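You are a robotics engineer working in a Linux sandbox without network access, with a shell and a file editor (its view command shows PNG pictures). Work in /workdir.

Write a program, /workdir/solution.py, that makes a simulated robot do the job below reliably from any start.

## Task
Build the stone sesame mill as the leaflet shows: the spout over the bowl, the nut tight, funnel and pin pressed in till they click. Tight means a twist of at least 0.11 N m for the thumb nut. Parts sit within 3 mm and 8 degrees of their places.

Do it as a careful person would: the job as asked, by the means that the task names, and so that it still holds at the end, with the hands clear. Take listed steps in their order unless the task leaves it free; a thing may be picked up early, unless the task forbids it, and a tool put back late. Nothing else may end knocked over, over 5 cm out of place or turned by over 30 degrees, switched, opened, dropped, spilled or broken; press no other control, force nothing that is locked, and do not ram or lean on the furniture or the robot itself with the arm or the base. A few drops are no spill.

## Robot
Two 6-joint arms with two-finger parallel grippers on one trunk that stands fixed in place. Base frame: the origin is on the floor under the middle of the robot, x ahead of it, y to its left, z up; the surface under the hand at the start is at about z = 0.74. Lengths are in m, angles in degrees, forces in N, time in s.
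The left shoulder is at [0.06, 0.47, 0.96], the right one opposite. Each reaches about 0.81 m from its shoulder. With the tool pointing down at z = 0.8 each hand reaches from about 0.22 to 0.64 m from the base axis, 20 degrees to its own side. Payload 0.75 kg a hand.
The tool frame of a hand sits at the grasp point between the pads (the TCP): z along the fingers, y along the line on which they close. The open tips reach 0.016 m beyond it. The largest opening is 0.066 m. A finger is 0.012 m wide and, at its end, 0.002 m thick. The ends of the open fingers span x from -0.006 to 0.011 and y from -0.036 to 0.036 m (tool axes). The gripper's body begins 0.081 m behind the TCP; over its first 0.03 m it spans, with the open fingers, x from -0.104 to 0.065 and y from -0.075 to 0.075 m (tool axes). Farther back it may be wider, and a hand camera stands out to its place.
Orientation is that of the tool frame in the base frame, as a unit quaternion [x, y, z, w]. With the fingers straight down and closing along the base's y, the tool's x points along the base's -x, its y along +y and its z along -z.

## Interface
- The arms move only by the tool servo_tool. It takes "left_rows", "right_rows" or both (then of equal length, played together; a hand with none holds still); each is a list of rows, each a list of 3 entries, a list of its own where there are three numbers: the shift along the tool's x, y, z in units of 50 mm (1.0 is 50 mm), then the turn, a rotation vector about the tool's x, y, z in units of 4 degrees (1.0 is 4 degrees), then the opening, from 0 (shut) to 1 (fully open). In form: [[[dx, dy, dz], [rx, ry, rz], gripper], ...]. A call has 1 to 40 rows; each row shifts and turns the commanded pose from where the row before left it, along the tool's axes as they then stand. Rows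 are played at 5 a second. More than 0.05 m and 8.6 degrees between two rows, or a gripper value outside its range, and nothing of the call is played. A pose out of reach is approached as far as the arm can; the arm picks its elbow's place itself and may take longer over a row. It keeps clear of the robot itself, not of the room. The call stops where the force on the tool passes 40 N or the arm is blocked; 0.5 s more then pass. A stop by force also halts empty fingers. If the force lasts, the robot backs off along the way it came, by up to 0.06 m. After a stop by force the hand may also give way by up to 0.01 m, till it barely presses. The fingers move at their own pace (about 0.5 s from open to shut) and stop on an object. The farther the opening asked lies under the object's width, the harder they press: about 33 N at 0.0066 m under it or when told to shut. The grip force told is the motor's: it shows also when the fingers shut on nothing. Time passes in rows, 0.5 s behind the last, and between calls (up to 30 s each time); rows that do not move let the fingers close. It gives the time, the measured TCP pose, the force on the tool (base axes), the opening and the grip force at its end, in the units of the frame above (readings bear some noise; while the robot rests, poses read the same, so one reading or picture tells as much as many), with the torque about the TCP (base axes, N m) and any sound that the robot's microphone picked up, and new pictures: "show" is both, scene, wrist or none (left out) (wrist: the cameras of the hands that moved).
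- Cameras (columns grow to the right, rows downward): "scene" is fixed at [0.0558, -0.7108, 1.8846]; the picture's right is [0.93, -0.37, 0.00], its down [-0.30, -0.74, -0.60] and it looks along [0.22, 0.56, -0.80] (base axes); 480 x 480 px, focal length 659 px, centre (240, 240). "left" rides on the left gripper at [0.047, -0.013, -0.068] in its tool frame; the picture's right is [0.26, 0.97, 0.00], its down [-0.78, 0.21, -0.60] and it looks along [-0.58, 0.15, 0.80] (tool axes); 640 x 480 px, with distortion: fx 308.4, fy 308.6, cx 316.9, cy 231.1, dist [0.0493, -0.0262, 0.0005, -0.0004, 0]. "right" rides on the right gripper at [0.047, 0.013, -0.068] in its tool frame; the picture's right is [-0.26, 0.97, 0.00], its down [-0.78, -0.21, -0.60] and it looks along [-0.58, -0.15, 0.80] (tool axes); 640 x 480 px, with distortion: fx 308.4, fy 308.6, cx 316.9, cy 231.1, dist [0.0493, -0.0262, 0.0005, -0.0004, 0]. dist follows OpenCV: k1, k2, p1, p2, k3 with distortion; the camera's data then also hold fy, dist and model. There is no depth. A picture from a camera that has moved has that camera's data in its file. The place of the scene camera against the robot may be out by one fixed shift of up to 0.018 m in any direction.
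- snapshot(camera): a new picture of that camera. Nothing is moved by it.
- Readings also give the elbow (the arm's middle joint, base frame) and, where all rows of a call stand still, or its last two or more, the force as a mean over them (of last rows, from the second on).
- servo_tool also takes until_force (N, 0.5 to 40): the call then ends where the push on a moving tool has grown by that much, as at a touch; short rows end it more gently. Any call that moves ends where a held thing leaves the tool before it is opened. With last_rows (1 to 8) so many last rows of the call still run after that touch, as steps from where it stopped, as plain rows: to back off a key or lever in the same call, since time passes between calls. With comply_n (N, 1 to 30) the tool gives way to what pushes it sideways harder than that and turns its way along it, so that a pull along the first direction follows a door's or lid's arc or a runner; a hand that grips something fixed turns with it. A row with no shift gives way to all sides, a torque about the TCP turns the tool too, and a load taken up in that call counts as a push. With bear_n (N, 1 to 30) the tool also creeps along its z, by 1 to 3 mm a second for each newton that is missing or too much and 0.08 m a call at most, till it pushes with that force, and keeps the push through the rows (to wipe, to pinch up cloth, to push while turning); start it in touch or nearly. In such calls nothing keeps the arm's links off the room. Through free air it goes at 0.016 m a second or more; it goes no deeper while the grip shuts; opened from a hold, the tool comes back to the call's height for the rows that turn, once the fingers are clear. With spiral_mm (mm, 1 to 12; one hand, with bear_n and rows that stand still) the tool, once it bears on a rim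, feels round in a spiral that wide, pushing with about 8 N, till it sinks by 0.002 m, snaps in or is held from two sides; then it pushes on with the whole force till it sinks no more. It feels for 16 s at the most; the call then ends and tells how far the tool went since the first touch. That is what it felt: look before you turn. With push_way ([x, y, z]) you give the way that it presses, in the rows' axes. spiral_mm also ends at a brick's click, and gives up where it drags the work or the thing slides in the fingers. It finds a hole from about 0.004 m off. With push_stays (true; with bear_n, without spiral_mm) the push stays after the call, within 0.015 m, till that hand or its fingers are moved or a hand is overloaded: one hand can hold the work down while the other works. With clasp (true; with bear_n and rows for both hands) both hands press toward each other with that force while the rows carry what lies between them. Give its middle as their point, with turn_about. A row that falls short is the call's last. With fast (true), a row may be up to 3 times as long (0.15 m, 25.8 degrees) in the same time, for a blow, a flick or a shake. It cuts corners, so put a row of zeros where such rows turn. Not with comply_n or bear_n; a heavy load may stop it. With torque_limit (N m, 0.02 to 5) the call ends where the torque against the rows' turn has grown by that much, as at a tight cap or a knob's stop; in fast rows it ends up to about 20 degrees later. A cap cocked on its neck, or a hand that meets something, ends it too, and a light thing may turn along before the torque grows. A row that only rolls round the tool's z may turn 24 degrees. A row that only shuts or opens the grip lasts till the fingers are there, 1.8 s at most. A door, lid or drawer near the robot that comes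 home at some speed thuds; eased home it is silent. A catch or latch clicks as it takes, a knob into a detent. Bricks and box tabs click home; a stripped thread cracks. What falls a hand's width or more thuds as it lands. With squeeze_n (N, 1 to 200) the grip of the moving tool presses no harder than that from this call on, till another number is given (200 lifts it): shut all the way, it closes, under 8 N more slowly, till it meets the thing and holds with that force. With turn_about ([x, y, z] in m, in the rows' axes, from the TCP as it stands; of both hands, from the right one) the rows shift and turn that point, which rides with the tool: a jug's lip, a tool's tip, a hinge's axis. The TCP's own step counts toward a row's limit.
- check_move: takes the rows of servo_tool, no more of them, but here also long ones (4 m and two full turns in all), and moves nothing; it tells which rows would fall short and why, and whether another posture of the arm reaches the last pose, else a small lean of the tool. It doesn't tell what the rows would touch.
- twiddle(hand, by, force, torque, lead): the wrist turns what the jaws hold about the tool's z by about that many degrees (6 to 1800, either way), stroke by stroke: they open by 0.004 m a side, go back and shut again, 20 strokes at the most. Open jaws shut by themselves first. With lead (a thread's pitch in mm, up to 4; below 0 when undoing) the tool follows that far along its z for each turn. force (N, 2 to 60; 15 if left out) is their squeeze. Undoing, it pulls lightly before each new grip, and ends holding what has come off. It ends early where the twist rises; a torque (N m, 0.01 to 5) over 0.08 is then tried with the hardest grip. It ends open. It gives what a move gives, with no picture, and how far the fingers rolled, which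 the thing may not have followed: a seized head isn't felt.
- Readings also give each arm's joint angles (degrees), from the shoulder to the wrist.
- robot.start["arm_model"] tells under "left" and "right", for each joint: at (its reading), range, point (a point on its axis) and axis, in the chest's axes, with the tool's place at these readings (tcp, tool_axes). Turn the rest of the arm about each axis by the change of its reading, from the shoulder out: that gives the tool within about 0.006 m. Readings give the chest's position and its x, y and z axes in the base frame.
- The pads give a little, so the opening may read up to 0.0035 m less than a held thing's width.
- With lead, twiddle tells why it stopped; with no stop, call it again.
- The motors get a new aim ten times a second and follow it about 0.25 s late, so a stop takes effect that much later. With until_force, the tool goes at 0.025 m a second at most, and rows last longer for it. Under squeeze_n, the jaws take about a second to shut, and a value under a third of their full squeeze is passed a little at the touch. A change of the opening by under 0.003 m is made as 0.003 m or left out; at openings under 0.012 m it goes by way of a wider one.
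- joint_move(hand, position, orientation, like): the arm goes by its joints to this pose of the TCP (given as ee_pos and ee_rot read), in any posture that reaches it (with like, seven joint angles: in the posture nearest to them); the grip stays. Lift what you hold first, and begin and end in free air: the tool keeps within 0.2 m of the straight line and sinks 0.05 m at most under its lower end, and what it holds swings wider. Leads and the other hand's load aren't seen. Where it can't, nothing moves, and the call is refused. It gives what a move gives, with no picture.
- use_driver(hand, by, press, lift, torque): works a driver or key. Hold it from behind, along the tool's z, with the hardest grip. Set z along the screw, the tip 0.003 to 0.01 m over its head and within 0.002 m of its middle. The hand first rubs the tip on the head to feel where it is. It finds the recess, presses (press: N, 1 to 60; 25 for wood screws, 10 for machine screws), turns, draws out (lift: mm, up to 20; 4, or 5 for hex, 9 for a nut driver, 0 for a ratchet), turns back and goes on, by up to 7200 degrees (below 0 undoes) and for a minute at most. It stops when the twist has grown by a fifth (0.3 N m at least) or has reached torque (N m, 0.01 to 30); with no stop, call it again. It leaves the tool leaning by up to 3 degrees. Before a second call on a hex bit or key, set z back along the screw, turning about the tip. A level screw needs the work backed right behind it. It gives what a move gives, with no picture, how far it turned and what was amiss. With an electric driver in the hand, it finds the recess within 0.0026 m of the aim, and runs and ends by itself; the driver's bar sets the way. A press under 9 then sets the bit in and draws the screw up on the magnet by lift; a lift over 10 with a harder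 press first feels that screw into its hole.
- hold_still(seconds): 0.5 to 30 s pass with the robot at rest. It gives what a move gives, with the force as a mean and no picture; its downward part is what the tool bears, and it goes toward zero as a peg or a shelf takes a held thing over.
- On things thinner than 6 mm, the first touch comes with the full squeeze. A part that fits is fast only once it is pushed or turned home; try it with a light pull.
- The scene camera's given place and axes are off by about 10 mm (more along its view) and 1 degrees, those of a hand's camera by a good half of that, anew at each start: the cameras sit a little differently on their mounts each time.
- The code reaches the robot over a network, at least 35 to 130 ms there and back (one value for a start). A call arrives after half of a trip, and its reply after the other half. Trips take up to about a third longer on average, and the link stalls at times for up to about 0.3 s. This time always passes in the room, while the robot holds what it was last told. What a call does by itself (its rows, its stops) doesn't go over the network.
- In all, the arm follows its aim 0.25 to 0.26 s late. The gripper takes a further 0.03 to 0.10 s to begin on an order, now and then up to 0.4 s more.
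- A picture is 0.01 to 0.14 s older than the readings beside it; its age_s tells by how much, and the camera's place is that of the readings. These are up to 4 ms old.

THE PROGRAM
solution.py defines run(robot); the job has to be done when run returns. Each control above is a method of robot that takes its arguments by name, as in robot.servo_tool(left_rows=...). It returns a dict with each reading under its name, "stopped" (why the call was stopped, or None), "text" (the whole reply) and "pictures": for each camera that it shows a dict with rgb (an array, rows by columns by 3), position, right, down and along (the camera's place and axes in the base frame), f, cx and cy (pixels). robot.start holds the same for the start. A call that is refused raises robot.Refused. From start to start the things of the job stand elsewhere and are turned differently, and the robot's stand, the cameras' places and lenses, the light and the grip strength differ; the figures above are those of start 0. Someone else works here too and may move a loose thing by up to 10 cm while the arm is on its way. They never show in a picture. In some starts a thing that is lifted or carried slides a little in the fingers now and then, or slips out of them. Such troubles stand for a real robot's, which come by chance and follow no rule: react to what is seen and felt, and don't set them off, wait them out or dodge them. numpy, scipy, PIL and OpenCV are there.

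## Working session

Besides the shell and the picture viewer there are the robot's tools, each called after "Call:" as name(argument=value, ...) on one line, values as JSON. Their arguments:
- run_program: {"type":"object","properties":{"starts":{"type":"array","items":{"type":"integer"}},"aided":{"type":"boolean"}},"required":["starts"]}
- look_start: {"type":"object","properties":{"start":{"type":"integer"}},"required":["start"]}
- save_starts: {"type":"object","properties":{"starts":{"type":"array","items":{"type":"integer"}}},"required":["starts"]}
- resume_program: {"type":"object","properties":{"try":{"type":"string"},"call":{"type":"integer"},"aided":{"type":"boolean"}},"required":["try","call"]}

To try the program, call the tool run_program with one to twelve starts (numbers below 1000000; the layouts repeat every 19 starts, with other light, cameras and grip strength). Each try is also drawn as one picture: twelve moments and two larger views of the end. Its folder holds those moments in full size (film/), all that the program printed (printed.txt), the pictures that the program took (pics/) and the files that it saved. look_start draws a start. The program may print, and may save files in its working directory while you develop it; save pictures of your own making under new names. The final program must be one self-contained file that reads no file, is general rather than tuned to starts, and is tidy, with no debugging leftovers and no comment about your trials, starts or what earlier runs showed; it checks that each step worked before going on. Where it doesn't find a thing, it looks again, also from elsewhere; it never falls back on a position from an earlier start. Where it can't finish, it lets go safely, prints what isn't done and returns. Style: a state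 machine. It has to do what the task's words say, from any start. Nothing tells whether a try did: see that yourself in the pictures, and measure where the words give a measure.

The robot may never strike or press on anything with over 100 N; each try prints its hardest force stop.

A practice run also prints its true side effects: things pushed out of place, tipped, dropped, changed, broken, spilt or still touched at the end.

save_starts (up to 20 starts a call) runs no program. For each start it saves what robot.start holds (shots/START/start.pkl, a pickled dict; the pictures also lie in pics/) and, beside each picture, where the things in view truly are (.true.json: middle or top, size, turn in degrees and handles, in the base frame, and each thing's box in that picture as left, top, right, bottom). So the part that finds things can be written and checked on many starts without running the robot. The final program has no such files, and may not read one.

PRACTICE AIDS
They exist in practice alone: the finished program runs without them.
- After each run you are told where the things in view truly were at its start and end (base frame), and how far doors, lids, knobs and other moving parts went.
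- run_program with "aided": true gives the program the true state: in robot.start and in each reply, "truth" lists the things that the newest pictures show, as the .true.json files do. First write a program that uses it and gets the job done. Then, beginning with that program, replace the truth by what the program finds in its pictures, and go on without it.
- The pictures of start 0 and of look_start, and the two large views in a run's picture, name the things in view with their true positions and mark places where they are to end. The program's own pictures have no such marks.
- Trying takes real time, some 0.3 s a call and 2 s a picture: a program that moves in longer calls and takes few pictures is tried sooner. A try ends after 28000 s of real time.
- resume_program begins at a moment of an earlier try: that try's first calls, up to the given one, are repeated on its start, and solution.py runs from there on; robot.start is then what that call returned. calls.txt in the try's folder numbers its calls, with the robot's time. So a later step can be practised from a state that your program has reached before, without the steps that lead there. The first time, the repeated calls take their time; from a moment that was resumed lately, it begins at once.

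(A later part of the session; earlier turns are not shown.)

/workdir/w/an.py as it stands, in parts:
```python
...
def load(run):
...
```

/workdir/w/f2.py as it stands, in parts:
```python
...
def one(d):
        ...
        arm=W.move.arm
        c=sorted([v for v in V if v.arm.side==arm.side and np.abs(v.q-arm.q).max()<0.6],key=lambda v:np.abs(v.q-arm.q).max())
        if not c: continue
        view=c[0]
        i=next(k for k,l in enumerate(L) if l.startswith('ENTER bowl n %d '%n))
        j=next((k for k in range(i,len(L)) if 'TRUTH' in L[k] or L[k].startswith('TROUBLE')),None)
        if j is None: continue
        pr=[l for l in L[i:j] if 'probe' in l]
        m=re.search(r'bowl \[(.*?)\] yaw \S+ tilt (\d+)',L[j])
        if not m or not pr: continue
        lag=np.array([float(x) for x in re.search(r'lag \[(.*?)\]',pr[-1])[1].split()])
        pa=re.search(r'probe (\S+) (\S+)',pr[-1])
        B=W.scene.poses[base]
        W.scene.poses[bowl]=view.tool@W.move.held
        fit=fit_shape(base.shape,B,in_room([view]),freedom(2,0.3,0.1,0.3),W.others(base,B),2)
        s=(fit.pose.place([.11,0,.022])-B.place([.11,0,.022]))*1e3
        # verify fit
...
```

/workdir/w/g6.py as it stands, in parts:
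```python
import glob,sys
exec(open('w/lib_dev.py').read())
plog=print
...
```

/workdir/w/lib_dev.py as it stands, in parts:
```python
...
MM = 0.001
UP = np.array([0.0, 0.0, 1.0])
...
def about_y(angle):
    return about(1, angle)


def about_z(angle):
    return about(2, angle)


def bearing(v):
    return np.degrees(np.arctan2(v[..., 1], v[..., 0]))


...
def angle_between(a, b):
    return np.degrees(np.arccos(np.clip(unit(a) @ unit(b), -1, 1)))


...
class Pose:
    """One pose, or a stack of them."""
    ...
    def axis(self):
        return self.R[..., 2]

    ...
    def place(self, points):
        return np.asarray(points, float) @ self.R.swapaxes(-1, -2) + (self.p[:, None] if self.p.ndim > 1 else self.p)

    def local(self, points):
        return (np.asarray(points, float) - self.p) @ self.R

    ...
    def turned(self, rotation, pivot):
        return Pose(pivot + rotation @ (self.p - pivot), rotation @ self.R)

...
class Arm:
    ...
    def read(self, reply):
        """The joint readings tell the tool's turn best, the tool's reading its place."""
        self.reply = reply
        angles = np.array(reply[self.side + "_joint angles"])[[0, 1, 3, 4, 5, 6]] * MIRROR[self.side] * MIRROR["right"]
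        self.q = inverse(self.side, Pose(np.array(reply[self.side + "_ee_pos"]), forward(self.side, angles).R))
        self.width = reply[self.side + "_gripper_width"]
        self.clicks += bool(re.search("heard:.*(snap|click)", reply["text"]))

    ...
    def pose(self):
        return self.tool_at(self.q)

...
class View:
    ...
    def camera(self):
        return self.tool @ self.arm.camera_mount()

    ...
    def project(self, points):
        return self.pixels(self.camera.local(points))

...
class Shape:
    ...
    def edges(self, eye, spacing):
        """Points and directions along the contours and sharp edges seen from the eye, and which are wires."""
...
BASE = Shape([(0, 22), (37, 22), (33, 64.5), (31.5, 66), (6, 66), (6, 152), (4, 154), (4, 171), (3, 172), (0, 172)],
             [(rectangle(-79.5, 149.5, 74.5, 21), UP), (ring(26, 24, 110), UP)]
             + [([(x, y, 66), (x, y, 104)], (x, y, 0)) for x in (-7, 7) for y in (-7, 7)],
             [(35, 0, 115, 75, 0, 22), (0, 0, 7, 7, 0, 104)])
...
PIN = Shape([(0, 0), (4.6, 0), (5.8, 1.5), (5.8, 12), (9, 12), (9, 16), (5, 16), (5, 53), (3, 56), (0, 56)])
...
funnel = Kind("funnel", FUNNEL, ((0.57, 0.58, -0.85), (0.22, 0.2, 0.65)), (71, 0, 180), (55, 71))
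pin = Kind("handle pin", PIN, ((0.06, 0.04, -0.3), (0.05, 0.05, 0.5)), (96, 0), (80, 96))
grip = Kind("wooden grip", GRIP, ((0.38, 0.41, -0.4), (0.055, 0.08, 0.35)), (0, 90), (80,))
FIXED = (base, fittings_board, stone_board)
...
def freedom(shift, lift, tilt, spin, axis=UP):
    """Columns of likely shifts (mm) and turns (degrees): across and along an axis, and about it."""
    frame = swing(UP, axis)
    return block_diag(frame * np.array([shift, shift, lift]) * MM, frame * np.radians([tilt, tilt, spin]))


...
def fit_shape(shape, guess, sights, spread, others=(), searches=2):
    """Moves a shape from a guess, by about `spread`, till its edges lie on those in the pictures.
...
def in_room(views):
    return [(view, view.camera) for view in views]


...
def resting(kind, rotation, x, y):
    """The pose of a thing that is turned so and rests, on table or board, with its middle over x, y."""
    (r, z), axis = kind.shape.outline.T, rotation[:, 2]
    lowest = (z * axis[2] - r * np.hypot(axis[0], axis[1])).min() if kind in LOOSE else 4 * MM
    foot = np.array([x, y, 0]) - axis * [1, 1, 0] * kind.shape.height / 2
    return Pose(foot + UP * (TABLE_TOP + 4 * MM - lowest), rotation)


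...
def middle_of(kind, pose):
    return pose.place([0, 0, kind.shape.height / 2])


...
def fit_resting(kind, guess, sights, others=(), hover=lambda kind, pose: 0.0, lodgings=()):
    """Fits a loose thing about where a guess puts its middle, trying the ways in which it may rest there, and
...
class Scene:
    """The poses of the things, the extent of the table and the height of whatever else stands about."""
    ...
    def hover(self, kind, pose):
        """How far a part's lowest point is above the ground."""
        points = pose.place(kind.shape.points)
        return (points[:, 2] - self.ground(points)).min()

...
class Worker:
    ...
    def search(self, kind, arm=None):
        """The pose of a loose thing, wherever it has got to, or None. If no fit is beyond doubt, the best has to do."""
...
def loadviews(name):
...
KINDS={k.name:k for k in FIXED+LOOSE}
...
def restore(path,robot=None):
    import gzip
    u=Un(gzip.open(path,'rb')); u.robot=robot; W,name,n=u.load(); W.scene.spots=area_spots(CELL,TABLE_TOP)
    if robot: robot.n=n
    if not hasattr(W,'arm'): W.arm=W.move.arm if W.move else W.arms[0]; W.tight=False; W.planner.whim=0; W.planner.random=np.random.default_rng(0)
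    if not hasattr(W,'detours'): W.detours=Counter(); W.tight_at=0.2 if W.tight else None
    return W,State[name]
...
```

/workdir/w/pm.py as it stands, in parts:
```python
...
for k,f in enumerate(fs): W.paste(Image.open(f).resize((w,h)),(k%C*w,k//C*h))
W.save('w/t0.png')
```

```bash
cd /workdir; cat > w/g7.py <<'E'
exec(open('w/lib_dev.py').read())
from PIL import Image
arms,V,D=loadviews('runs/048_start6/v.pkl')
K=[e for e in D['keep'] if e[0]=='handle pin']
tiles=[]
for i in (0,2,5,6):
    _,(p,R),idx=K[i]; P=Pose(p,R)
    for j in idx[:2]:
        v=V[j]; im=v.rgb.copy()
        c=v.project(np.array([.464,-.261,.756])).astype(int)
        big=cv2.resize(im,None,fx=3,fy=3,interpolation=cv2.INTER_CUBIC)
        pts,_,_=PIN.edges(P.local(v.camera.p),.002)
        for u in v.project(P.place(pts)): cv2.circle(big,tuple(int(3*x+1) for x in u),1,(0,255,0),-1)
        big=np.pad(big,((300,300),(300,300),(0,0)))
        tiles.append(big[3*c[1]+300-240:3*c[1]+300+240,3*c[0]+300-240:3*c[0]+300+240])
while len(tiles)<8: tiles.append(tiles[0]*0)
Image.fromarray(np.vstack([np.hstack(tiles[:4]),np.hstack(tiles[4:8])])).save('w/t0.png')
E
python w/g7.py; sed -n 1,255p src/50_find.py | grep -n "def fit_resting" ; awk '/^def resting/,0' src/50_find.py | head -75
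```

```text
180:def fit_resting(kind, guess, sights, others=(), hover=lambda kind, pose: 0.0, lodgings=()):
def resting(kind, rotation, x, y):
    """The pose of a thing that is turned so and rests, on table or board, with its middle over x, y."""
    (r, z), axis = kind.shape.outline.T, rotation[:, 2]
    lowest = (z * axis[2] - r * np.hypot(axis[0], axis[1])).min() if kind in LOOSE else 4 * MM
    foot = np.array([x, y, 0]) - axis * [1, 1, 0] * kind.shape.height / 2
    return Pose(foot + UP * (TABLE_TOP + 4 * MM - lowest), rotation)


def attitudes(kind, tilts):
    if kind in FIXED:
        return [about_z(yaw) for yaw in range(0, kind.period, 4)]
    return [about_z(heading) @ about_y(tilt) for tilt in tilts
            for heading in range(0, 360, 360 if tilt % 180 == 0 else 60 if tilt < 50 else 20)]


def middle_of(kind, pose):
    return pose.place([0, 0, kind.shape.height / 2])


def showing(views, point, most):
    """The views that show a point from nearest."""
    local = [(view, view.camera.local(point)) for view in views]
    near = [(np.linalg.norm(p), n) for n, (view, p) in enumerate(local) if p[2] > 0.03 and view.shows(view.pixels(p))]
    return [views[n] for distance, n in sorted(near)[:most] if distance < 0.5]


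def fleck_depth(pose, sights):
    """How much darker than their surroundings the runner's flecks are in the pictures, if it lies so."""
    depths = []
    for view, camera in sights:
        grey, seen = np.log(view.rgb.mean(2, dtype=np.float32) + 4), camera.inverse() @ pose
        core, halo = (sample(grey, view.pixels(seen.place(FLECKS[:, None] + ring(radius, 0, count=8) * MM))).mean(1)
                      for radius in (0.9, 3.5))
        shown = view.shows(view.pixels(seen.place(FLECKS))) & ~RUNNER.hides(FLECKS, pose.local(camera.p))
        depths += list(np.clip(halo - core, -0.08, 0.08)[shown])
    return np.mean(depths or [0.0])


def spout_glow(pose, sights, others=()):
    """How well the pictures show the pan's spout if it lies so: redder than the ground beside it and about as red
    as the pan's floor. It is 0 where the spout would be hidden."""
    glow = 0.0
    for view, camera in sights:
        seen = camera.inverse() @ pose
        pixels = view.pixels(seen.place(SPOUT))
        spout, beside = log_tones(sample(view.rgb, pixels))[..., 0]
        floor = np.median(log_tones(sample(view.rgb, view.pixels(seen.place(ring(45, 4)[None] * MM))))[..., 0])
        shown = view.shows(pixels).all(0) & ~PAN.hides(SPOUT[1], pose.local(camera.p))
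        for other, place in others:
            shown &= ~other.hides(place.local(pose.place(SPOUT[0])), place.local(camera.p))
        glow += np.sum(np.clip(spout - np.maximum(beside, floor - 0.25), -0.15, 0.15)[shown] - 0.03)
    return glow


def oriented(kind, pose, sights, others=(), trust=0.0):
    """The pose of a thing that isn't round, turned about its axis the way the pictures show.
    The pan's spout has to glow by `trust` more elsewhere than where the pose has it."""
    if kind is pan:
        ends = [pose.spun(angle) for angle in range(0, 360, 4)]
        pose = max(ends, key=lambda end: spout_glow(end, sights, others) + trust * (end is ends[0]))
    pose = best_spin(kind.shape, pose, sights, 90 if kind is pan else kind.period, others)
    pose = fit_shape(kind.shape, pose, sights, freedom(0.5, 0.5, 0.3, 2), others, 1).pose
    if kind is runner:
        return max((pose, pose.spun(180)), key=lambda end: fleck_depth(end, sights))
    return pose


def fit_resting(kind, guess, sights, others=(), hover=lambda kind, pose: 0.0, lodgings=()):
    """Fits a loose thing about where a guess puts its middle, trying the ways in which it may rest there, and
    further `lodgings`. `hover` tells how far a pose is above the ground."""
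    def attempt(pose, flat, sights, searches):
        slack = min(9.0, 0.2 / kind.shape.radius)
        tilt = slack if not flat else 0.5 if abs(pose.axis[2]) > 0.99 else 1.5
        spread = freedom(shift, 2.5 if flat else 3.5, tilt, 2 if kind.period else slack)
        fit = fit_shape(kind.shape, pose, sights, spread, others, searches)
```

View /workdir/w/t0.png

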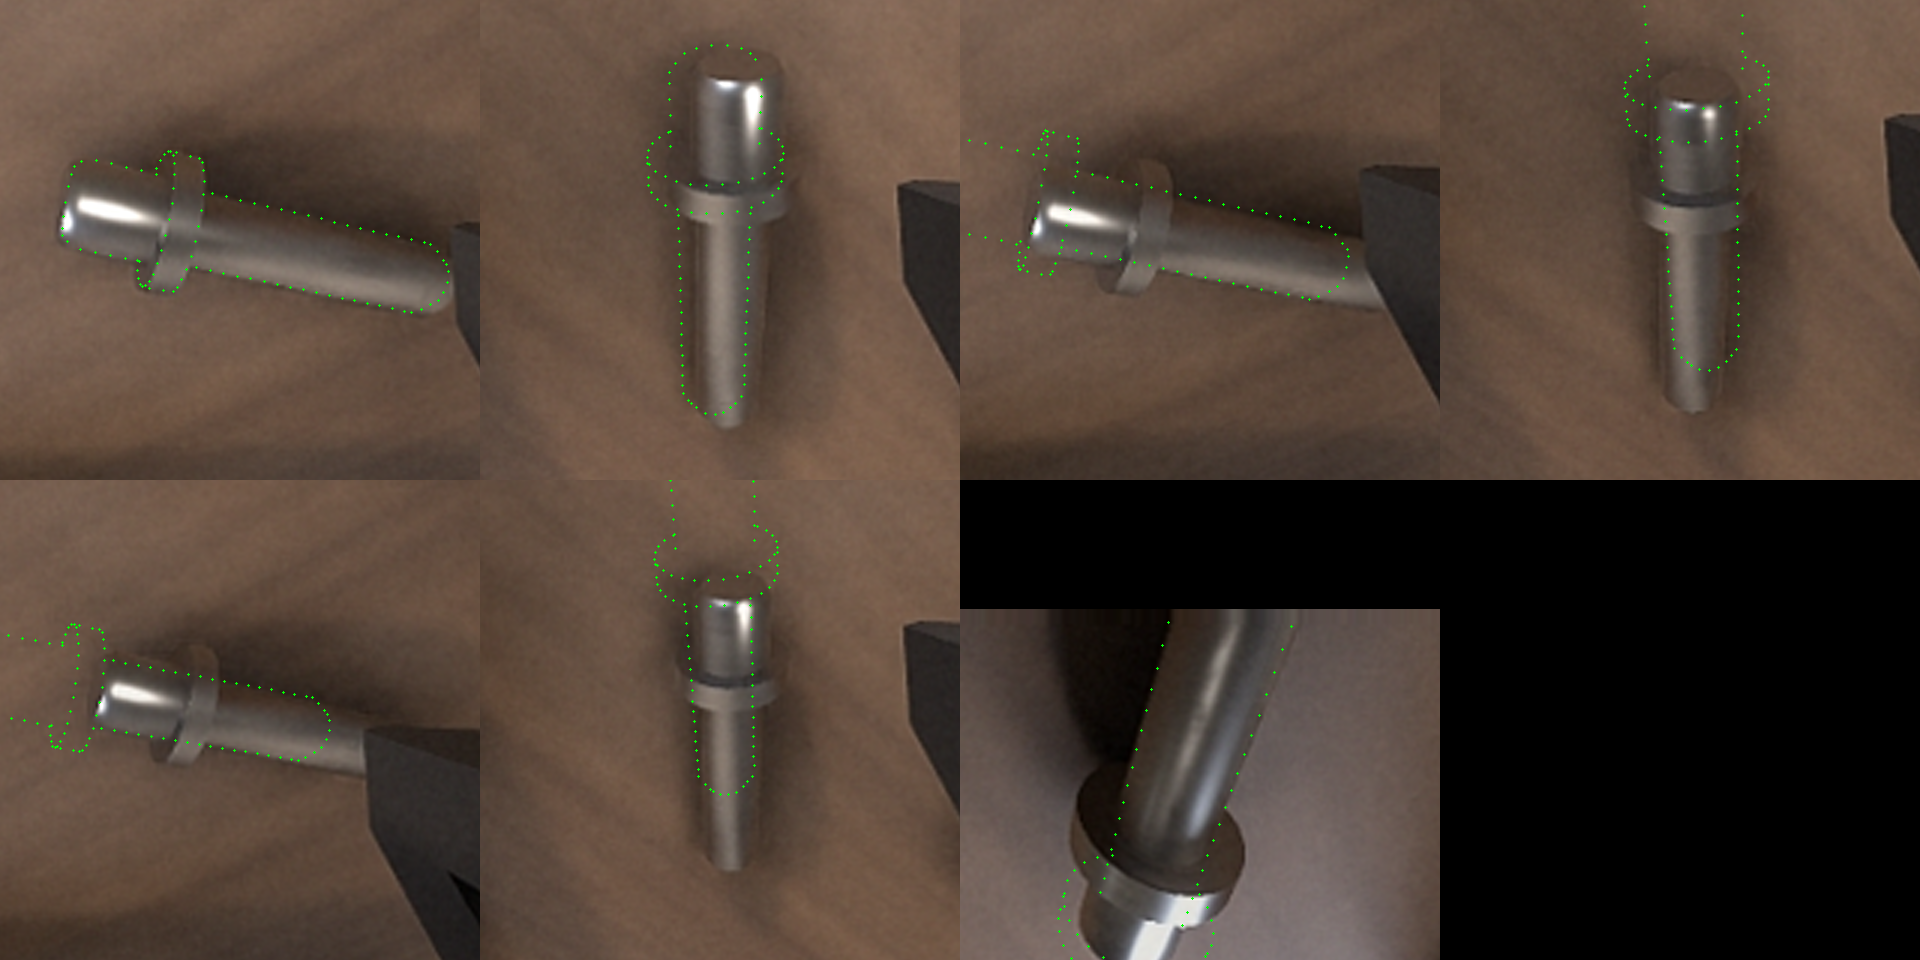

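```bash
cd /workdir; sed -n 178,255p src/50_find.py; grep -h "inspect handle pin" runs/0[34]*_start*/log.txt | wc -l; ls runs/0[34]*_start*/v.pkl | wc -l; cat w/pin3.py | head -40
```

```text
def fit_resting(kind, guess, sights, others=(), hover=lambda kind, pose: 0.0, lodgings=()):
    """Fits a loose thing about where a guess puts its middle, trying the ways in which it may rest there, and
    further `lodgings`. `hover` tells how far a pose is above the ground."""
    def attempt(pose, flat, sights, searches):
        slack = min(9.0, 0.2 / kind.shape.radius)
        tilt = slack if not flat else 0.5 if abs(pose.axis[2]) > 0.99 else 1.5
        spread = freedom(shift, 2.5 if flat else 3.5, tilt, 2 if kind.period else slack)
        fit = fit_shape(kind.shape, pose, sights, spread, others, searches)
        sunk = np.clip((-hover(kind, fit.pose) - 4 * MM) / 0.015, 0, 0.5)
        return replace(fit, support=fit.support * ((1.0 if flat else 0.9) - sunk) * min(fit.count / 30, 1)), flat

    # The funnel's bulk lies toward its mouth, and its hollow misleads guesses.
    shift, bulk = (6, 8 * MM) if kind is funnel else (3, 0.0)
    spot = middle_of(kind, guess) + bulk * guess.axis
    starts = [(resting(kind, rotation, *(spot - bulk * rotation[:, 2])[:2]), flat)
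              for flat, tilts in ((True, kind.tilts), (False, kind.props)) for rotation in attitudes(kind, tilts)]
    starts = [(pose.moved(-hover(kind, pose) * UP), flat) for pose, flat in starts]
    starts += [(pose, False) for pose in lodgings]
    rough = sorted((attempt(pose, flat, sights[:2], 1) for pose, flat in starts), key=lambda entry: -entry[0].support)
    starts = [(guess, False), starts[0]] + [(fit.pose, flat) for fit, flat in rough[:3]]
    best, flat = max((attempt(pose, flat, sights, 2) for pose, flat in starts), key=lambda entry: entry[0].support)
    return attempt(oriented(kind, best.pose, sights, others), flat, sights, 1)[0] if kind.period else best


class Finder:
    """Looks for things in a set of views. `boards` holds the poses of the boards as far as they are known."""

    def __init__(self, views, boards, known=()):
        self.views, self.boards, self.known, self.mosaics = views, boards, known, {}

    def mosaic(self, level, cell):
        level = round(level / 0.008 - 0.5) * 0.008 + 0.004
        if (level, cell) not in self.mosaics:
            self.mosaics[level, cell] = Mosaic(self.views, level, cell, self.known)
        return self.mosaics[level, cell]

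    def guesses(self, kind, allowed):
        """The likeliest poses of a thing with their scores, at places apart from each other."""
        cell = CELL if kind in LOOSE and kind.shape.radius < 0.04 else 2 * CELL
        rotations = attitudes(kind, [tilt for tilt in kind.tilts if tilt < 100])
        best, which, chances = 0, 0, {}
        for number, rotation in enumerate(rotations):
            pose = resting(kind, rotation, 0, 0)
            points, tangents, _ = kind.shape.edges(pose.local([0, 0.001, 1.1]), cell)
            points, tangents = pose.place(points), tangents @ rotation.T
            mosaic = self.mosaic(np.median(points[:, 2]), cell)
            if mosaic not in chances:
                chances[mosaic] = mosaic.chance(kind.tone, {} if kind in FIXED else self.boards, kind.small)
            score = mosaic.match(chances[mosaic], points, tangents)
            if kind is pin and abs(rotation[2, 2]) < 0.5:  # what goes on beyond its ends is the edge of something else
                nearby = cv2.dilate(score, np.ones((11, 11)))
                length = rotation[:2, 2] * (kind.shape.height + 0.01) / cell
                score = score - np.maximum(*(np.roll(nearby, np.int32(way * length), (0, 1)) for way in (1, -1)))
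            best, which = np.maximum(best, score), np.where(score > best, number, which)
        best = best * allowed[cells_of(mosaic.spots)]
        peaks = (best == ndimage.maximum_filter(best, int(0.04 / cell))) & (best > max(0.02, 0.4 * best.max()))
        peaks = sorted(map(tuple, np.argwhere(peaks)), key=lambda peak: -best[peak])[:8 if kind.small else 3]
        return [(resting(kind, rotations[which[peak]], *mosaic.spots[peak][:2]), best[peak]) for peak in peaks]

    def settle(self, kind, guess):
        if kind in LOOSE:
            return fit_resting(kind, guess, in_room(showing(self.views, middle_of(kind, guess), 4)))
        fits = [fit_shape(kind.shape, guess.spun(yaw), in_room(self.views), freedom(4, 2, 0.2, 2))
                for yaw in ([0] if kind is base else range(0, kind.period, 90))]
        return max(fits, key=lambda fit: fit.support)

    def find(self, kind, allowed):
        """Poses that a thing may have with its middle in the allowed cells of the area, the likeliest first."""
        fits = [(self.settle(kind, guess), score) for guess, score in self.guesses(kind, allowed)]
        self.log[:] = sorted([(middle_of(kind, f.pose).round(3).tolist(), round(float(s), 3), round(float(f.support), 2), round(float(f.support * s ** 0.5), 3)) for f, s in fits], key=lambda e: -e[3])[:4]  # DEV
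        merits = [(fit.support * score ** 0.5, fit.pose) for fit, score in fits]
        return [pose for merit, pose in sorted(merits, key=lambda entry: -entry[0]) if merit > 0.05]

    log = []  # DEV


240
106
exec(open('w/L.py').read())
def gleam(pose,sights,W):
    marks=[]
    for view,camera in sights:
        seen=camera.inverse()@pose; axis=seen.place(np.r_[2,5,8,np.arange(20,54,4)][:,None]*UP*MM)
        pixels=view.pixels(axis[:,None]+unit(np.cross(seen.axis,axis))[:,None]*np.array([-9,-7.5,-2,0,2,7.5,9])[:,None]*MM)
        tones=log_tones(sample(view.rgb,pixels))[view.shows(pixels).all(1)]*W
        left,right=(tones[:,2:5].mean(1)-side.mean(1) for side in (tones[:,:2],tones[:,5:]))
        marks+=list(np.sqrt(np.maximum((left*right).sum(1),0)))
    return np.percentile(marks or [0],35)
C=[]
for run,tr in (('027_start0',[(.459,-.152),(.36,-.169)]),('027_start6',[(.469,-.265)]),('027_start7',[(.47,-.198),(.471,.068)])):
    arms,V,D=loadviews('runs/%s/v.pkl'%run)
    for n,p,ix in [k for k in D['keep'] if k[0]=='handle pin']:
        P=Pose(*p); m=middle_of(pin,P); d=min(np.linalg.norm(m[:2]-t) for t in tr)
        if m[2]>.77 and abs(m[2]-.894)>.01: continue
        if .008<d<.04: continue
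        vs=in_room([V[i] for i in ix[:2]]); f=fit_shape(PIN,P,vs,freedom(1.5,.7,2,4),(),2)
        C.append((d<.008,f,vs,m))
for W in ([6,6,1],[3,3,1],[10,10,1]):
    T=[(f.support,gleam(f.pose,vs,W)) for t,f,vs,m in C if t]; F=[(f.support,gleam(f.pose,vs,W)) for t,f,vs,m in C if not t]
    print(W,'true',np.sort(np.array(T)[:,1]).round(2)[::3],'\n false',[(round(float(a),2),round(float(b),2)) for a,b in sorted(F,key=lambda x:-x[1])[:9]])
print([(round(f.support,2),round(gleam(f.pose,vs,[6,6,1]),2)) for t,f,vs,m in C if m[2]>.8])
```

```bash
cd /workdir; cat > w/h1.py <<'E'
# collects inspections of one kind, with views and scene, into a test set
import sys,glob,re,os
exec(open('w/lib_dev.py').read())
def plog(*a): pass
name=sys.argv[1]; out=[]
for d in sorted(glob.glob('runs/0[34]*_start*')):
    if int(d[5:8])<33 or not os.path.exists(d+'/v.pkl') or not os.path.exists(d+'/log.txt'): continue
    L=[l for l in open(d+'/log.txt') if l.startswith('   inspect '+name)]
    if not L: continue
    try:
        D=pickle.load(open(d+'/v.pkl','rb')); ck=sorted(glob.glob(d+'/ck/*'),key=lambda f:int(f.split('/')[-1].split('_')[0]))[0]; W,_=restore(ck)
    except Exception as e: print(d,'skip',repr(e)[:60]); continue
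    kind=KINDS[name]
    for l in L:
        br=re.findall(r'\[(.*?)\]',l)
        if len(br)<3: continue
        moved,mid,tr=(np.array(b.replace(',',' ').split(),float) for b in br[:3])
        if np.linalg.norm(mid-moved*1e-3-tr)>.03 or tr[2]>.79: continue
        for n,p,ix in D['keep']:
            if n==name and np.abs(middle_of(kind,Pose(*p))-mid).max()<1e-4 and ix:
                out.append(dict(run=d[5:],fit=p,sup=float(re.search(r'sup (\S+)',l)[1]),moved=moved,truth=tr,arms=D['arms'],views=[D['views'][i] for i in ix],poses={k.name:(P.p,P.R) for k,P in W.scene.poses.items() if k in FIXED})); break
pickle.dump(out,open('w/set_%s.pkl'%name.split()[-1],'wb')); print(len(out))
print([(c['run'],c['sup'],round(np.linalg.norm((middle_of(kind,Pose(*c['fit']))-c['truth'])[:2])*1e3)) for c in out if np.linalg.norm((middle_of(kind,Pose(*c['fit']))-c['truth'])[:2])>.006 or c['sup']<.36])
E
(python w/h1.py "handle pin" > w/o1.txt 2>&1 & python w/h1.py funnel > w/o2.txt 2>&1; wait); cat w/o1.txt w/o2.txt | cut -c1-3000
```

```text
97
[('033_start58', 0.67, 8), ('033_start58', 0.13, 8), ('033_start58', 0.2, 10), ('033_start59', 0.58, 8), ('033_start62', 0.53, 9), ('034_start71', 0.56, 6), ('034_start75', 0.74, 7), ('034_start75', 0.29, 2), ('034_start77', 0.58, 8), ('034_start78', 0.6, 8), ('034_start81', 0.61, 9), ('034_start81', 0.35, 7), ('035_start90', 0.48, 7), ('036_start100', 0.69, 7), ('036_start92', 0.18, 3), ('036_start92', 0.26, 7), ('036_start94', 0.58, 7), ('036_start94', 0.54, 6), ('036_start94', 0.33, 4), ('036_start94', 0.25, 10), ('036_start96', 0.64, 8), ('036_start97', 0.64, 8), ('042_start109', 0.54, 7), ('042_start113', 0.61, 7), ('042_start114', 0.15, 14), ('042_start115', 0.6, 9), ('045_start130', 0.21, 5), ('045_start132', 0.5, 7), ('045_start132', 0.34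, 4), ('045_start134', 0.45, 8), ('045_start135', 0.59, 8), ('045_start138', 0.61, 8), ('048_start149', 0.28, 11), ('048_start149', 0.19, 7), ('048_start149', 0.26, 6), ('048_start6', 0.33, 5), ('048_start6', 0.29, 10), ('048_start6', 0.36, 15), ('048_start6', 0.35, 15), ('048_start6', 0.35, 15)]
168
[('033_start50', 0.14, 23), ('033_start50', 0.15, 24), ('033_start50', 0.34, 3), ('033_start54', 0.24, 16), ('033_start54', 0.48, 7), ('033_start57', 0.14, 15), ('033_start57', 0.35, 3), ('033_start58', 0.53, 7), ('033_start59', 0.52, 9), ('033_start62', 0.43, 6), ('034_start69', 0.35, 5), ('034_start71', 0.49, 8), ('034_start73', 0.35, 2), ('034_start75', 0.46, 8), ('034_start77', 0.51, 7), ('034_start78', 0.52, 8), ('034_start81', 0.51, 6), ('034_start81', 0.46, 7), ('035_start72', 0.3, 3), ('035_start72', 0.29, 3), ('035_start72', 0.33, 3), ('035_start72', 0.09, 28), ('035_start83', 0.35, 4), ('035_start85', 0.34, 6), ('035_start87', 0.46, 8), ('035_start87', 0.19, 9), ('035_start87', 0.53, 8), ('035_start88', 0.14, 27), ('035_start90', 0.51, 8), ('035_start91', 0.33, 3), ('036_start94', 0.43, 7), ('036_start96', 0.49, 7), ('036_start97', 0.47, 8), ('042_start104', 0.4, 7), ('042_start106', 0.52, 8), ('042_start107', 0.11, 13), ('042_start107', 0.33, 4), ('042_start107', 0.11, 20), ('042_start109', 0.54, 8), ('042_start111', 0.31, 2), ('042_start111', 0.35, 3), ('042_start113', 0.47, 8), ('042_start115', 0.48, 7), ('045_start128', 0.65, 6), ('045_start132', 0.36, 7), ('045_start134', 0.35, 7), ('045_start135', 0.41, 7), ('048_start0', 0.33, 3), ('048_start0', 0.33, 3), ('048_start0', 0.31, 3), ('048_start0', 0.08, 17), ('048_start0', 0.12, 27), ('048_start0', 0.13, 18), ('048_start149', 0.3, 2), ('048_start149', 0.34, 2), ('048_start149', 0.07, 23), ('048_start149', 0.07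, 6), ('048_start6', 0.11, 25), ('048_start6', 0.1, 34), ('048_start6', 0.11, 3), ('048_start6', 0.1, 22), ('048_start6', 0.14, 13)]
```

```bash
cd /workdir; cat > w/h2.py <<'E'
import sys
exec(open('w/lib_dev.py').read())
cv2.setNumThreads(1)
def plog(*a): pass
def cases(name):
    for c in pickle.load(open('w/set_%s.pkl'%name.split()[-1],'rb')):
        pickle.dump(dict(arms=c['arms'],views=c['views']),open('/tmp/_c%d.pkl'%os.getpid(),'wb')); arms,V,_=loadviews('/tmp/_c%d.pkl'%os.getpid())
        S=Scene(); S.poses={KINDS[k]:Pose(*p) for k,p in c['poses'].items()}
        yield c,V,S
E
cat > w/h3.py <<'E'
exec(open('w/h2.py').read())
name,part=sys.argv[1],int(sys.argv[2]); kind=KINDS[name]; res=[]
def second(kind,best,sights,others,hover,alongs,flips,asides=(0,)):
    def attempt(pose, flat, sights, searches):
        slack = min(9.0, 0.2 / kind.shape.radius)
        tilt = slack if not flat else 0.5 if abs(pose.axis[2]) > 0.99 else 1.5
        spread = freedom(3, 2.5 if flat else 3.5, tilt, 2 if kind.period else slack)
        fit = fit_shape(kind.shape, pose, sights, spread, others, searches)
        sunk = np.clip((-hover(kind, fit.pose) - 4 * MM) / 0.015, 0, 0.5)
        return replace(fit, support=fit.support * ((1.0 if flat else 0.9) - sunk) * min(fit.count / 30, 1))
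    m=middle_of(kind,best.pose); h=bearing(best.pose.axis); tilt=[t for t in kind.tilts if t%180][0]; out=[best]
    for a in alongs:
      for s in asides:
        for f in flips:
            p=resting(kind,about_z(h+f)@about_y(tilt),*(m+about_z(h)@[a*MM,s*MM,0])[:2]); out.append(attempt(p.moved(-hover(kind,p)*UP),True,sights,2))
    return max(out,key=lambda f:f.support)
rnd=np.random.default_rng(1)
for k,(c,V,S) in enumerate(cases(name)):
    if k%2!=part: continue
    F=Pose(*c['fit']); sights=in_room(V); others=[(BASE,S.poses[base])]
    row=[]
    for g in (F.moved(-c['moved']*MM).turned(about_z(rnd.normal()*10),middle_of(kind,F)),F.moved(rnd.choice([-1,1])*.013*F.axis*[1,1,0])):
        t=time.time(); a=fit_resting(kind,g,sights,others,S.hover); t1=time.time()
        b=second(kind,a,sights,others,S.hover,(-14,0,14),(0,180)); t2=time.time()
        b2=second(kind,b,sights,others,S.hover,(-14,0,14),(0,180))
        d=second(kind,a,sights,others,S.hover,(-16,-8,0,8,16),(0,180),(-4,0,4))
        row+=[a,b,b2,d]
    best=max(row,key=lambda f:f.support)
    res.append((k,c['run'],best.support,[(round(f.support,2),round(np.linalg.norm(middle_of(kind,f.pose)-middle_of(kind,best.pose))*1e3,1),round(angle_between(f.pose.axis,best.pose.axis))) for f in row],(best.pose.p,best.pose.R)))
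    print(k,c['run'],'%.2f'%best.support,' '.join('%.2f/%.0f/%d'%x for x in res[-1][3]),'t %.1f %.1f'%(t1-t,t2-t1),flush=True)
pickle.dump(res,open('w/res_%s%d.pkl'%(name.split()[-1],part),'wb'))
E
export OMP_NUM_THREADS=1 OPENBLAS_NUM_THREADS=1; (python w/h3.py "handle pin" 0 > w/o1.txt 2>&1 & python w/h3.py "handle pin" 1 > w/o2.txt 2>&1; wait); cat w/o1.txt w/o2.txt | awk '{bad=0; for(i=4;i<=11;i++){split($i,a,"/"); if(a[2]>2||a[3]>8)bad=1}; if(bad||$3<0.4)print}' | cut -c1-200; wc -l w/o1.txt w/o2.txt
```

```text
0 033_start50 0.53 0.53/0/0 0.53/0/0 0.53/0/0 0.53/0/0 0.37/14/176 0.50/0/0 0.51/0/0 0.51/0/0 t 0.9 0.1
2 033_start57 0.48 0.46/1/1 0.46/1/1 0.46/1/1 0.46/1/1 0.35/13/1 0.45/1/1 0.46/1/1 0.48/0/0 t 0.8 0.1
4 033_start58 0.18 0.15/25/106 0.15/25/106 0.15/25/106 0.15/25/106 0.16/12/167 0.18/0/0 0.18/0/0 0.18/0/0 t 0.9 0.1
6 033_start59 0.60 0.59/0/0 0.59/0/0 0.59/0/0 0.59/0/0 0.42/12/2 0.60/0/0 0.60/0/0 0.57/0/0 t 0.8 0.1
8 033_start62 0.57 0.53/4/1 0.57/0/0 0.57/0/0 0.57/0/0 0.42/16/1 0.57/0/0 0.57/0/0 0.57/0/0 t 0.7 0.1
10 034_start70 0.70 0.70/0/0 0.70/0/0 0.70/0/0 0.70/0/0 0.39/10/2 0.52/4/0 0.70/0/0 0.68/0/0 t 0.8 0.1
12 034_start73 0.61 0.55/0/0 0.59/0/0 0.60/0/0 0.59/0/0 0.26/14/168 0.26/5/0 0.26/5/1 0.61/0/0 t 0.8 0.1
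14 034_start74 0.67 0.67/0/0 0.67/0/0 0.67/0/0 0.67/0/0 0.31/14/178 0.65/0/0 0.66/0/0 0.66/0/0 t 0.7 0.1
16 034_start75 0.55 0.54/0/0 0.54/0/0 0.54/0/0 0.55/0/0 0.23/15/2 0.53/0/0 0.53/0/0 0.54/0/0 t 0.9 0.1
18 034_start76 0.62 0.61/0/0 0.61/0/0 0.61/0/0 0.62/0/0 0.27/13/1 0.57/0/0 0.61/0/0 0.61/0/0 t 0.8 0.1
20 034_start78 0.61 0.61/0/0 0.61/0/0 0.61/0/0 0.61/0/0 0.36/12/1 0.51/3/1 0.60/0/0 0.60/0/0 t 0.8 0.1
22 034_start81 0.63 0.63/0/0 0.63/0/0 0.63/0/0 0.63/0/0 0.37/13/1 0.61/0/0 0.61/0/0 0.62/0/0 t 0.7 0.1
24 035_start72 0.55 0.55/0/0 0.55/0/0 0.55/0/0 0.55/0/0 0.34/14/171 0.55/0/1 0.55/0/1 0.54/0/0 t 0.7 0.1
26 035_start76 0.45 0.43/0/0 0.44/0/0 0.45/0/0 0.45/0/0 0.18/9/166 0.44/0/0 0.44/0/0 0.45/0/0 t 0.7 0.1
28 035_start83 0.64 0.62/0/0 0.63/0/0 0.64/0/0 0.63/0/0 0.37/11/11 0.63/0/0 0.63/0/0 0.63/0/0 t 0.8 0.1
30 035_start85 0.59 0.58/0/0 0.58/0/0 0.58/0/0 0.58/0/0 0.32/16/5 0.57/0/0 0.58/0/0 0.59/0/0 t 0.8 0.1
32 035_start87 0.62 0.61/0/0 0.61/0/0 0.61/0/0 0.61/0/0 0.43/13/1 0.60/0/0 0.62/0/0 0.61/0/0 t 0.7 0.1
34 035_start89 0.66 0.66/0/0 0.66/0/0 0.66/0/0 0.66/0/0 0.41/12/166 0.66/0/0 0.66/0/0 0.65/0/0 t 0.7 0.1
36 035_start91 0.52 0.50/0/0 0.50/0/0 0.50/0/0 0.51/0/1 0.31/17/1 0.51/0/1 0.51/0/1 0.52/0/0 t 0.7 0.1
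38 036_start102 0.71 0.71/0/0 0.71/0/0 0.71/0/0 0.71/0/0 0.44/11/2 0.70/0/0 0.71/0/0 0.71/0/0 t 0.7 0.1
40 036_start92 0.68 0.50/5/1 0.67/0/0 0.67/0/0 0.68/0/0 0.38/14/1 0.68/0/0 0.68/0/0 0.68/0/0 t 0.8 0.1
42 036_start92 0.61 0.61/0/0 0.61/0/0 0.61/0/0 0.61/0/0 0.26/14/167 0.26/14/167 0.26/14/167 0.61/0/0 t 0.7 0.1
44 036_start93 0.75 0.74/0/0 0.74/0/0 0.75/0/0 0.74/0/0 0.46/12/169 0.73/0/0 0.74/0/0 0.74/0/0 t 0.8 0.1
46 036_start94 0.55 0.54/0/0 0.55/0/0 0.55/0/0 0.55/0/0 0.37/11/165 0.53/0/0 0.55/0/0 0.55/0/0 t 0.8 0.1
48 036_start94 0.35 0.25/7/8 0.25/15/166 0.26/15/166 0.35/0/0 0.24/16/177 0.25/15/166 0.25/6/168 0.35/0/0 t 0.7 0.1
50 036_start95 0.61 0.58/0/0 0.59/0/0 0.61/0/0 0.61/0/0 0.41/13/1 0.60/0/0 0.60/0/0 0.60/0/0 t 0.8 0.1
52 036_start95 0.44 0.42/0/0 0.44/0/0 0.44/0/0 0.44/0/0 0.25/15/2 0.42/0/0 0.42/0/0 0.43/0/0 t 0.7 0.1
54 036_start97 0.65 0.65/0/0 0.65/0/0 0.65/0/0 0.65/0/0 0.41/16/167 0.63/0/0 0.63/0/0 0.65/0/0 t 0.7 0.1
56 042_start105 0.64 0.61/0/0 0.64/0/0 0.64/0/0 0.64/0/0 0.32/12/3 0.32/12/3 0.32/12/3 0.62/0/0 t 0.7 0.1
58 042_start107 0.53 0.51/0/0 0.51/0/0 0.51/0/0 0.52/0/0 0.38/16/167 0.51/0/0 0.52/0/0 0.53/0/0 t 0.7 0.1
60 042_start109 0.55 0.54/0/0 0.54/0/0 0.54/0/0 0.55/0/0 0.37/12/168 0.54/0/0 0.54/0/0 0.54/0/0 t 0.7 0.1
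62 042_start111 0.72 0.39/6/2 0.71/0/0 0.72/0/0 0.72/0/0 0.48/16/179 0.72/0/0 0.72/0/0 0.72/0/0 t 0.7 0.1
64 042_start113 0.62 0.61/0/0 0.62/0/0 0.62/0/0 0.62/0/0 0.43/14/1 0.62/0/0 0.62/0/0 0.62/0/0 t 0.7 0.1
66 042_start114 0.57 0.56/0/0 0.56/0/0 0.56/0/0 0.57/0/0 0.32/8/169 0.43/4/1 0.43/4/1 0.57/0/0 t 0.8 0.1
68 042_start114 0.63 0.62/0/0 0.62/0/0 0.62/0/0 0.62/0/0 0.36/13/178 0.62/0/0 0.63/0/0 0.62/0/0 t 0.7 0.1
70 045_start128 0.47 0.47/0/0 0.47/0/0 0.47/0/0 0.47/0/0 0.36/13/1 0.45/6/1 0.45/5/1 0.44/6/1 t 0.7 0.1
72 045_start130 0.61 0.21/6/16 0.21/6/16 0.21/6/16 0.60/0/0 0.18/12/15 0.60/0/0 0.60/0/0 0.61/0/0 t 0.8 0.1
74 045_start131 0.75 0.75/0/0 0.75/0/0 0.75/0/0 0.75/0/0 0.48/13/179 0.73/0/0 0.74/0/0 0.74/0/0 t 0.8 0.1
76 045_start132 0.36 0.34/0/0 0.35/0/0 0.35/0/0 0.35/0/0 0.17/13/19 0.18/6/1 0.18/6/1 0.36/0/0 t 0.9 0.1
78 045_start133 0.61 0.61/0/0 0.61/0/0 0.61/0/0 0.61/0/0 0.38/13/2 0.61/0/0 0.61/0/0 0.61/0/0 t 0.8 0.1
82 045_start136 0.60 0.59/0/0 0.59/0/0 0.59/0/0 0.60/0/0 0.36/11/167 0.60/0/0 0.60/0/0 0.59/0/0 t 0.8 0.1
84 045_start138 0.62 0.62/0/0 0.62/0/0 0.62/0/0 0.62/0/0 0.41/15/171 0.62/0/0 0.62/0/0 0.62/0/0 t 0.9 0.1
86 048_start149 0.61 0.59/0/0 0.61/0/0 0.61/0/0 0.61/0/0 0.25/21/164 0.25/21/164 0.25/21/164 0.59/0/0 t 0.7 0.1
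88 048_start149 0.51 0.51/0/1 0.51/0/0 0.51/0/0 0.51/0/0 0.39/15/176 0.51/0/0 0.51/0/0 0.51/0/0 t 0.7 0.1
90 048_start149 0.65 0.25/5/2 0.26/5/168 0.28/16/168 0.64/0/0 0.30/11/170 0.30/11/170 0.30/11/170 0.65/0/0 t 0.7 0.1
92 048_start6 0.55 0.23/7/2 0.53/0/0 0.53/0/0 0.53/0/0 0.32/13/1 0.50/3/1 0.52/0/0 0.55/0/0 t 0.8 0.1
94 048_start6 0.57 0.36/17/2 0.56/0/0 0.57/0/0 0.55/0/0 0.19/29/176 0.34/13/2 0.55/0/0 0.35/13/2 t 0.8 0.1
96 048_start6 0.54 0.34/17/2 0.53/0/0 0.54/0/0 0.53/0/0 0.53/0/0 0.53/0/0 0.53/0/0 0.53/0/0 t 0.8 0.1
1 033_start57 0.54 0.54/0/0 0.54/0/0 0.54/0/0 0.54/0/0 0.36/10/168 0.54/0/0 0.54/0/0 0.52/0/0 t 0.8 0.1
5 033_start58 0.24 0.24/0/0 0.24/0/0 0.24/0/0 0.24/0/0 0.19/3/0 0.19/3/0 0.19/3/0 0.19/3/0 t 0.8 0.1
7 033_start60 0.67 0.64/0/0 0.66/0/0 0.66/0/0 0.66/0/0 0.38/12/1 0.65/0/0 0.65/0/0 0.67/0/0 t 0.9 0.1
9 034_start69 0.59 0.57/0/0 0.58/1/2 0.58/0/0 0.58/0/0 0.37/10/2 0.59/0/0 0.59/0/0 0.58/0/0 t 0.9 0.1
11 034_start71 0.56 0.55/0/0 0.55/0/0 0.55/0/0 0.56/0/0 0.36/16/2 0.55/0/0 0.55/0/0 0.56/0/0 t 0.9 0.1
13 034_start73 0.62 0.62/0/0 0.62/0/0 0.62/0/0 0.62/0/0 0.22/13/169 0.61/0/0 0.61/0/0 0.61/0/0 t 0.8 0.1
15 034_start75 0.75 0.74/0/0 0.74/0/0 0.74/0/0 0.74/0/0 0.42/15/179 0.74/0/0 0.75/0/0 0.75/0/0 t 0.9 0.1
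17 034_start75 0.63 0.61/0/0 0.61/0/0 0.61/0/0 0.63/0/0 0.16/12/28 0.62/0/0 0.62/0/0 0.62/0/0 t 0.8 0.1
21 034_start79 0.62 0.61/0/0 0.61/0/0 0.61/0/0 0.61/0/0 0.41/11/167 0.61/0/0 0.61/0/0 0.62/0/0 t 0.8 0.1
23 034_start81 0.38 0.38/0/0 0.38/0/0 0.38/0/0 0.38/0/0 0.18/12/1 0.37/0/0 0.37/0/0 0.36/0/0 t 0.8 0.1
25 035_start76 0.58 0.58/0/0 0.58/0/0 0.58/0/0 0.58/0/0 0.25/11/0 0.57/0/0 0.57/0/0 0.57/0/0 t 0.7 0.1
27 035_start82 0.52 0.52/0/0 0.52/0/0 0.52/0/0 0.52/0/0 0.34/13/1 0.51/0/0 0.52/0/0 0.52/0/0 t 0.8 0.1
29 035_start84 0.58 0.58/0/0 0.58/0/0 0.58/0/0 0.58/0/0 0.34/13/1 0.57/0/0 0.58/0/0 0.57/0/0 t 0.8 0.1
31 035_start86 0.64 0.62/0/0 0.64/0/0 0.64/0/0 0.64/0/0 0.18/10/27 0.42/5/1 0.42/5/1 0.62/0/0 t 0.8 0.1
33 035_start88 0.64 0.62/0/0 0.63/0/0 0.63/0/0 0.64/0/0 0.39/11/0 0.62/0/0 0.62/0/0 0.64/0/0 t 0.8 0.1
35 035_start90 0.49 0.48/0/0 0.48/0/0 0.48/0/0 0.49/0/0 0.35/12/168 0.47/0/0 0.47/0/0 0.48/0/0 t 0.8 0.1
37 036_start100 0.70 0.70/0/0 0.70/0/0 0.70/0/0 0.70/0/0 0.39/12/179 0.68/0/0 0.69/0/0 0.70/0/0 t 0.8 0.1
39 036_start103 0.57 0.55/0/0 0.56/0/0 0.56/0/0 0.57/0/0 0.32/14/2 0.56/0/0 0.56/0/0 0.56/0/0 t 0.7 0.1
41 036_start92 0.64 0.18/5/1 0.23/3/4 0.24/3/4 0.64/0/0 0.18/13/1 0.18/5/1 0.18/5/1 0.64/0/0 t 0.7 0.1
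43 036_start92 0.64 0.64/0/0 0.64/0/0 0.64/0/0 0.64/0/0 0.40/12/166 0.64/0/0 0.64/0/0 0.64/0/0 t 0.8 0.1
45 036_start94 0.59 0.59/0/0 0.59/0/0 0.59/0/0 0.59/0/0 0.37/12/180 0.59/0/0 0.59/0/0 0.58/0/0 t 0.7 0.1
47 036_start94 0.33 0.33/0/0 0.33/0/0 0.33/0/0 0.33/0/0 0.23/14/168 0.25/6/1 0.25/6/1 0.33/0/0 t 0.7 0.1
49 036_start95 0.55 0.53/0/0 0.53/0/0 0.54/0/0 0.55/0/0 0.38/13/168 0.52/0/0 0.54/0/0 0.54/0/0 t 0.7 0.1
51 036_start95 0.59 0.57/0/0 0.59/0/0 0.59/0/0 0.59/0/0 0.41/13/1 0.58/0/0 0.58/0/0 0.58/0/0 t 0.7 0.1
55 042_start104 0.74 0.74/0/0 0.74/0/0 0.74/0/0 0.74/0/0 0.49/10/166 0.74/0/0 0.74/0/0 0.74/0/0 t 0.7 0.1
57 042_start106 0.64 0.62/0/0 0.63/0/0 0.63/0/0 0.64/0/0 0.31/14/22 0.64/0/0 0.64/0/0 0.64/0/0 t 0.7 0.1
59 042_start108 0.74 0.72/0/0 0.73/0/0 0.73/0/0 0.73/0/0 0.47/15/166 0.72/0/0 0.72/0/0 0.74/0/0 t 0.7 0.1
61 042_start110 0.51 0.51/0/0 0.51/0/0 0.51/0/0 0.51/0/0 0.26/15/8 0.30/10/1 0.31/11/1 0.32/11/1 t 0.7 0.1
63 042_start112 0.83 0.83/0/0 0.83/0/0 0.83/0/0 0.83/0/0 0.46/13/169 0.83/0/0 0.83/0/0 0.83/0/0 t 0.7 0.1
65 042_start113 0.40 0.21/6/3 0.21/6/3 0.21/6/3 0.40/0/0 0.17/16/1 0.39/0/0 0.40/0/0 0.40/0/0 t 0.7 0.1
67 042_start114 0.36 0.14/17/7 0.21/7/168 0.31/5/1 0.36/0/0 0.13/29/140 0.18/17/142 0.19/16/146 0.18/17/143 t 0.7 0.1
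69 042_start115 0.54 0.40/8/0 0.40/8/0 0.40/8/0 0.40/8/0 0.54/0/0 0.54/0/0 0.54/0/0 0.54/0/0 t 0.7 0.1
71 045_start129 0.61 0.61/0/0 0.61/0/0 0.61/0/0 0.61/0/0 0.24/15/22 0.60/0/0 0.61/0/0 0.61/0/0 t 0.8 0.1
73 045_start130 0.58 0.58/0/0 0.58/0/0 0.58/0/0 0.58/0/0 0.18/15/156 0.20/26/164 0.20/26/164 0.25/22/164 t 0.8 0.1
75 045_start132 0.50 0.49/0/0 0.49/0/0 0.49/0/0 0.49/0/0 0.34/15/1 0.49/0/0 0.50/0/0 0.49/0/0 t 0.8 0.1
77 045_start133 0.59 0.57/0/0 0.59/0/0 0.59/0/0 0.59/0/0 0.29/12/5 0.56/0/0 0.57/0/0 0.59/0/0 t 0.8 0.1
79 045_start133 0.55 0.55/0/0 0.55/0/0 0.55/0/0 0.55/0/0 0.25/11/1 0.55/0/0 0.55/0/0 0.55/0/0 t 0.7 0.1
81 045_start135 0.60 0.58/1/2 0.59/0/1 0.60/0/0 0.59/0/0 0.43/12/168 0.56/2/2 0.58/1/2 0.59/1/1 t 0.8 0.1
83 045_start137 0.48 0.47/4/2 0.47/4/2 0.47/4/2 0.48/0/0 0.40/16/166 0.40/16/166 0.40/16/166 0.45/0/0 t 0.8 0.1
85 045_start139 0.50 0.49/0/0 0.49/0/0 0.49/0/0 0.49/0/0 0.38/13/168 0.48/0/0 0.49/0/0 0.50/0/0 t 0.7 0.1
87 048_start149 0.54 0.29/14/1 0.50/1/5 0.54/0/1 0.52/0/1 0.54/0/0 0.54/0/0 0.54/0/0 0.54/0/0 t 0.7 0.1
89 048_start149 0.71 0.16/10/13 0.23/18/1 0.23/18/1 0.26/7/1 0.21/17/0 0.22/5/9 0.23/5/12 0.71/0/0 t 0.7 0.1
91 048_start149 0.59 0.27/5/1 0.31/14/167 0.31/14/167 0.59/0/0 0.31/14/167 0.31/14/167 0.31/14/167 0.32/6/2 t 0.8 0.1
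93 048_start6 0.55 0.31/14/1 0.49/1/2 0.49/1/2 0.55/0/0 0.19/26/167 0.29/13/3 0.47/2/2 0.32/16/3 t 0.8 0.1
95 048_start6 0.56 0.36/17/3 0.54/0/0 0.55/0/0 0.56/0/0 0.18/26/169 0.33/14/3 0.52/1/2 0.37/13/2 t 0.9 0.1
   49 w/o1.txt
   48 w/o2.txt
   97 total
```

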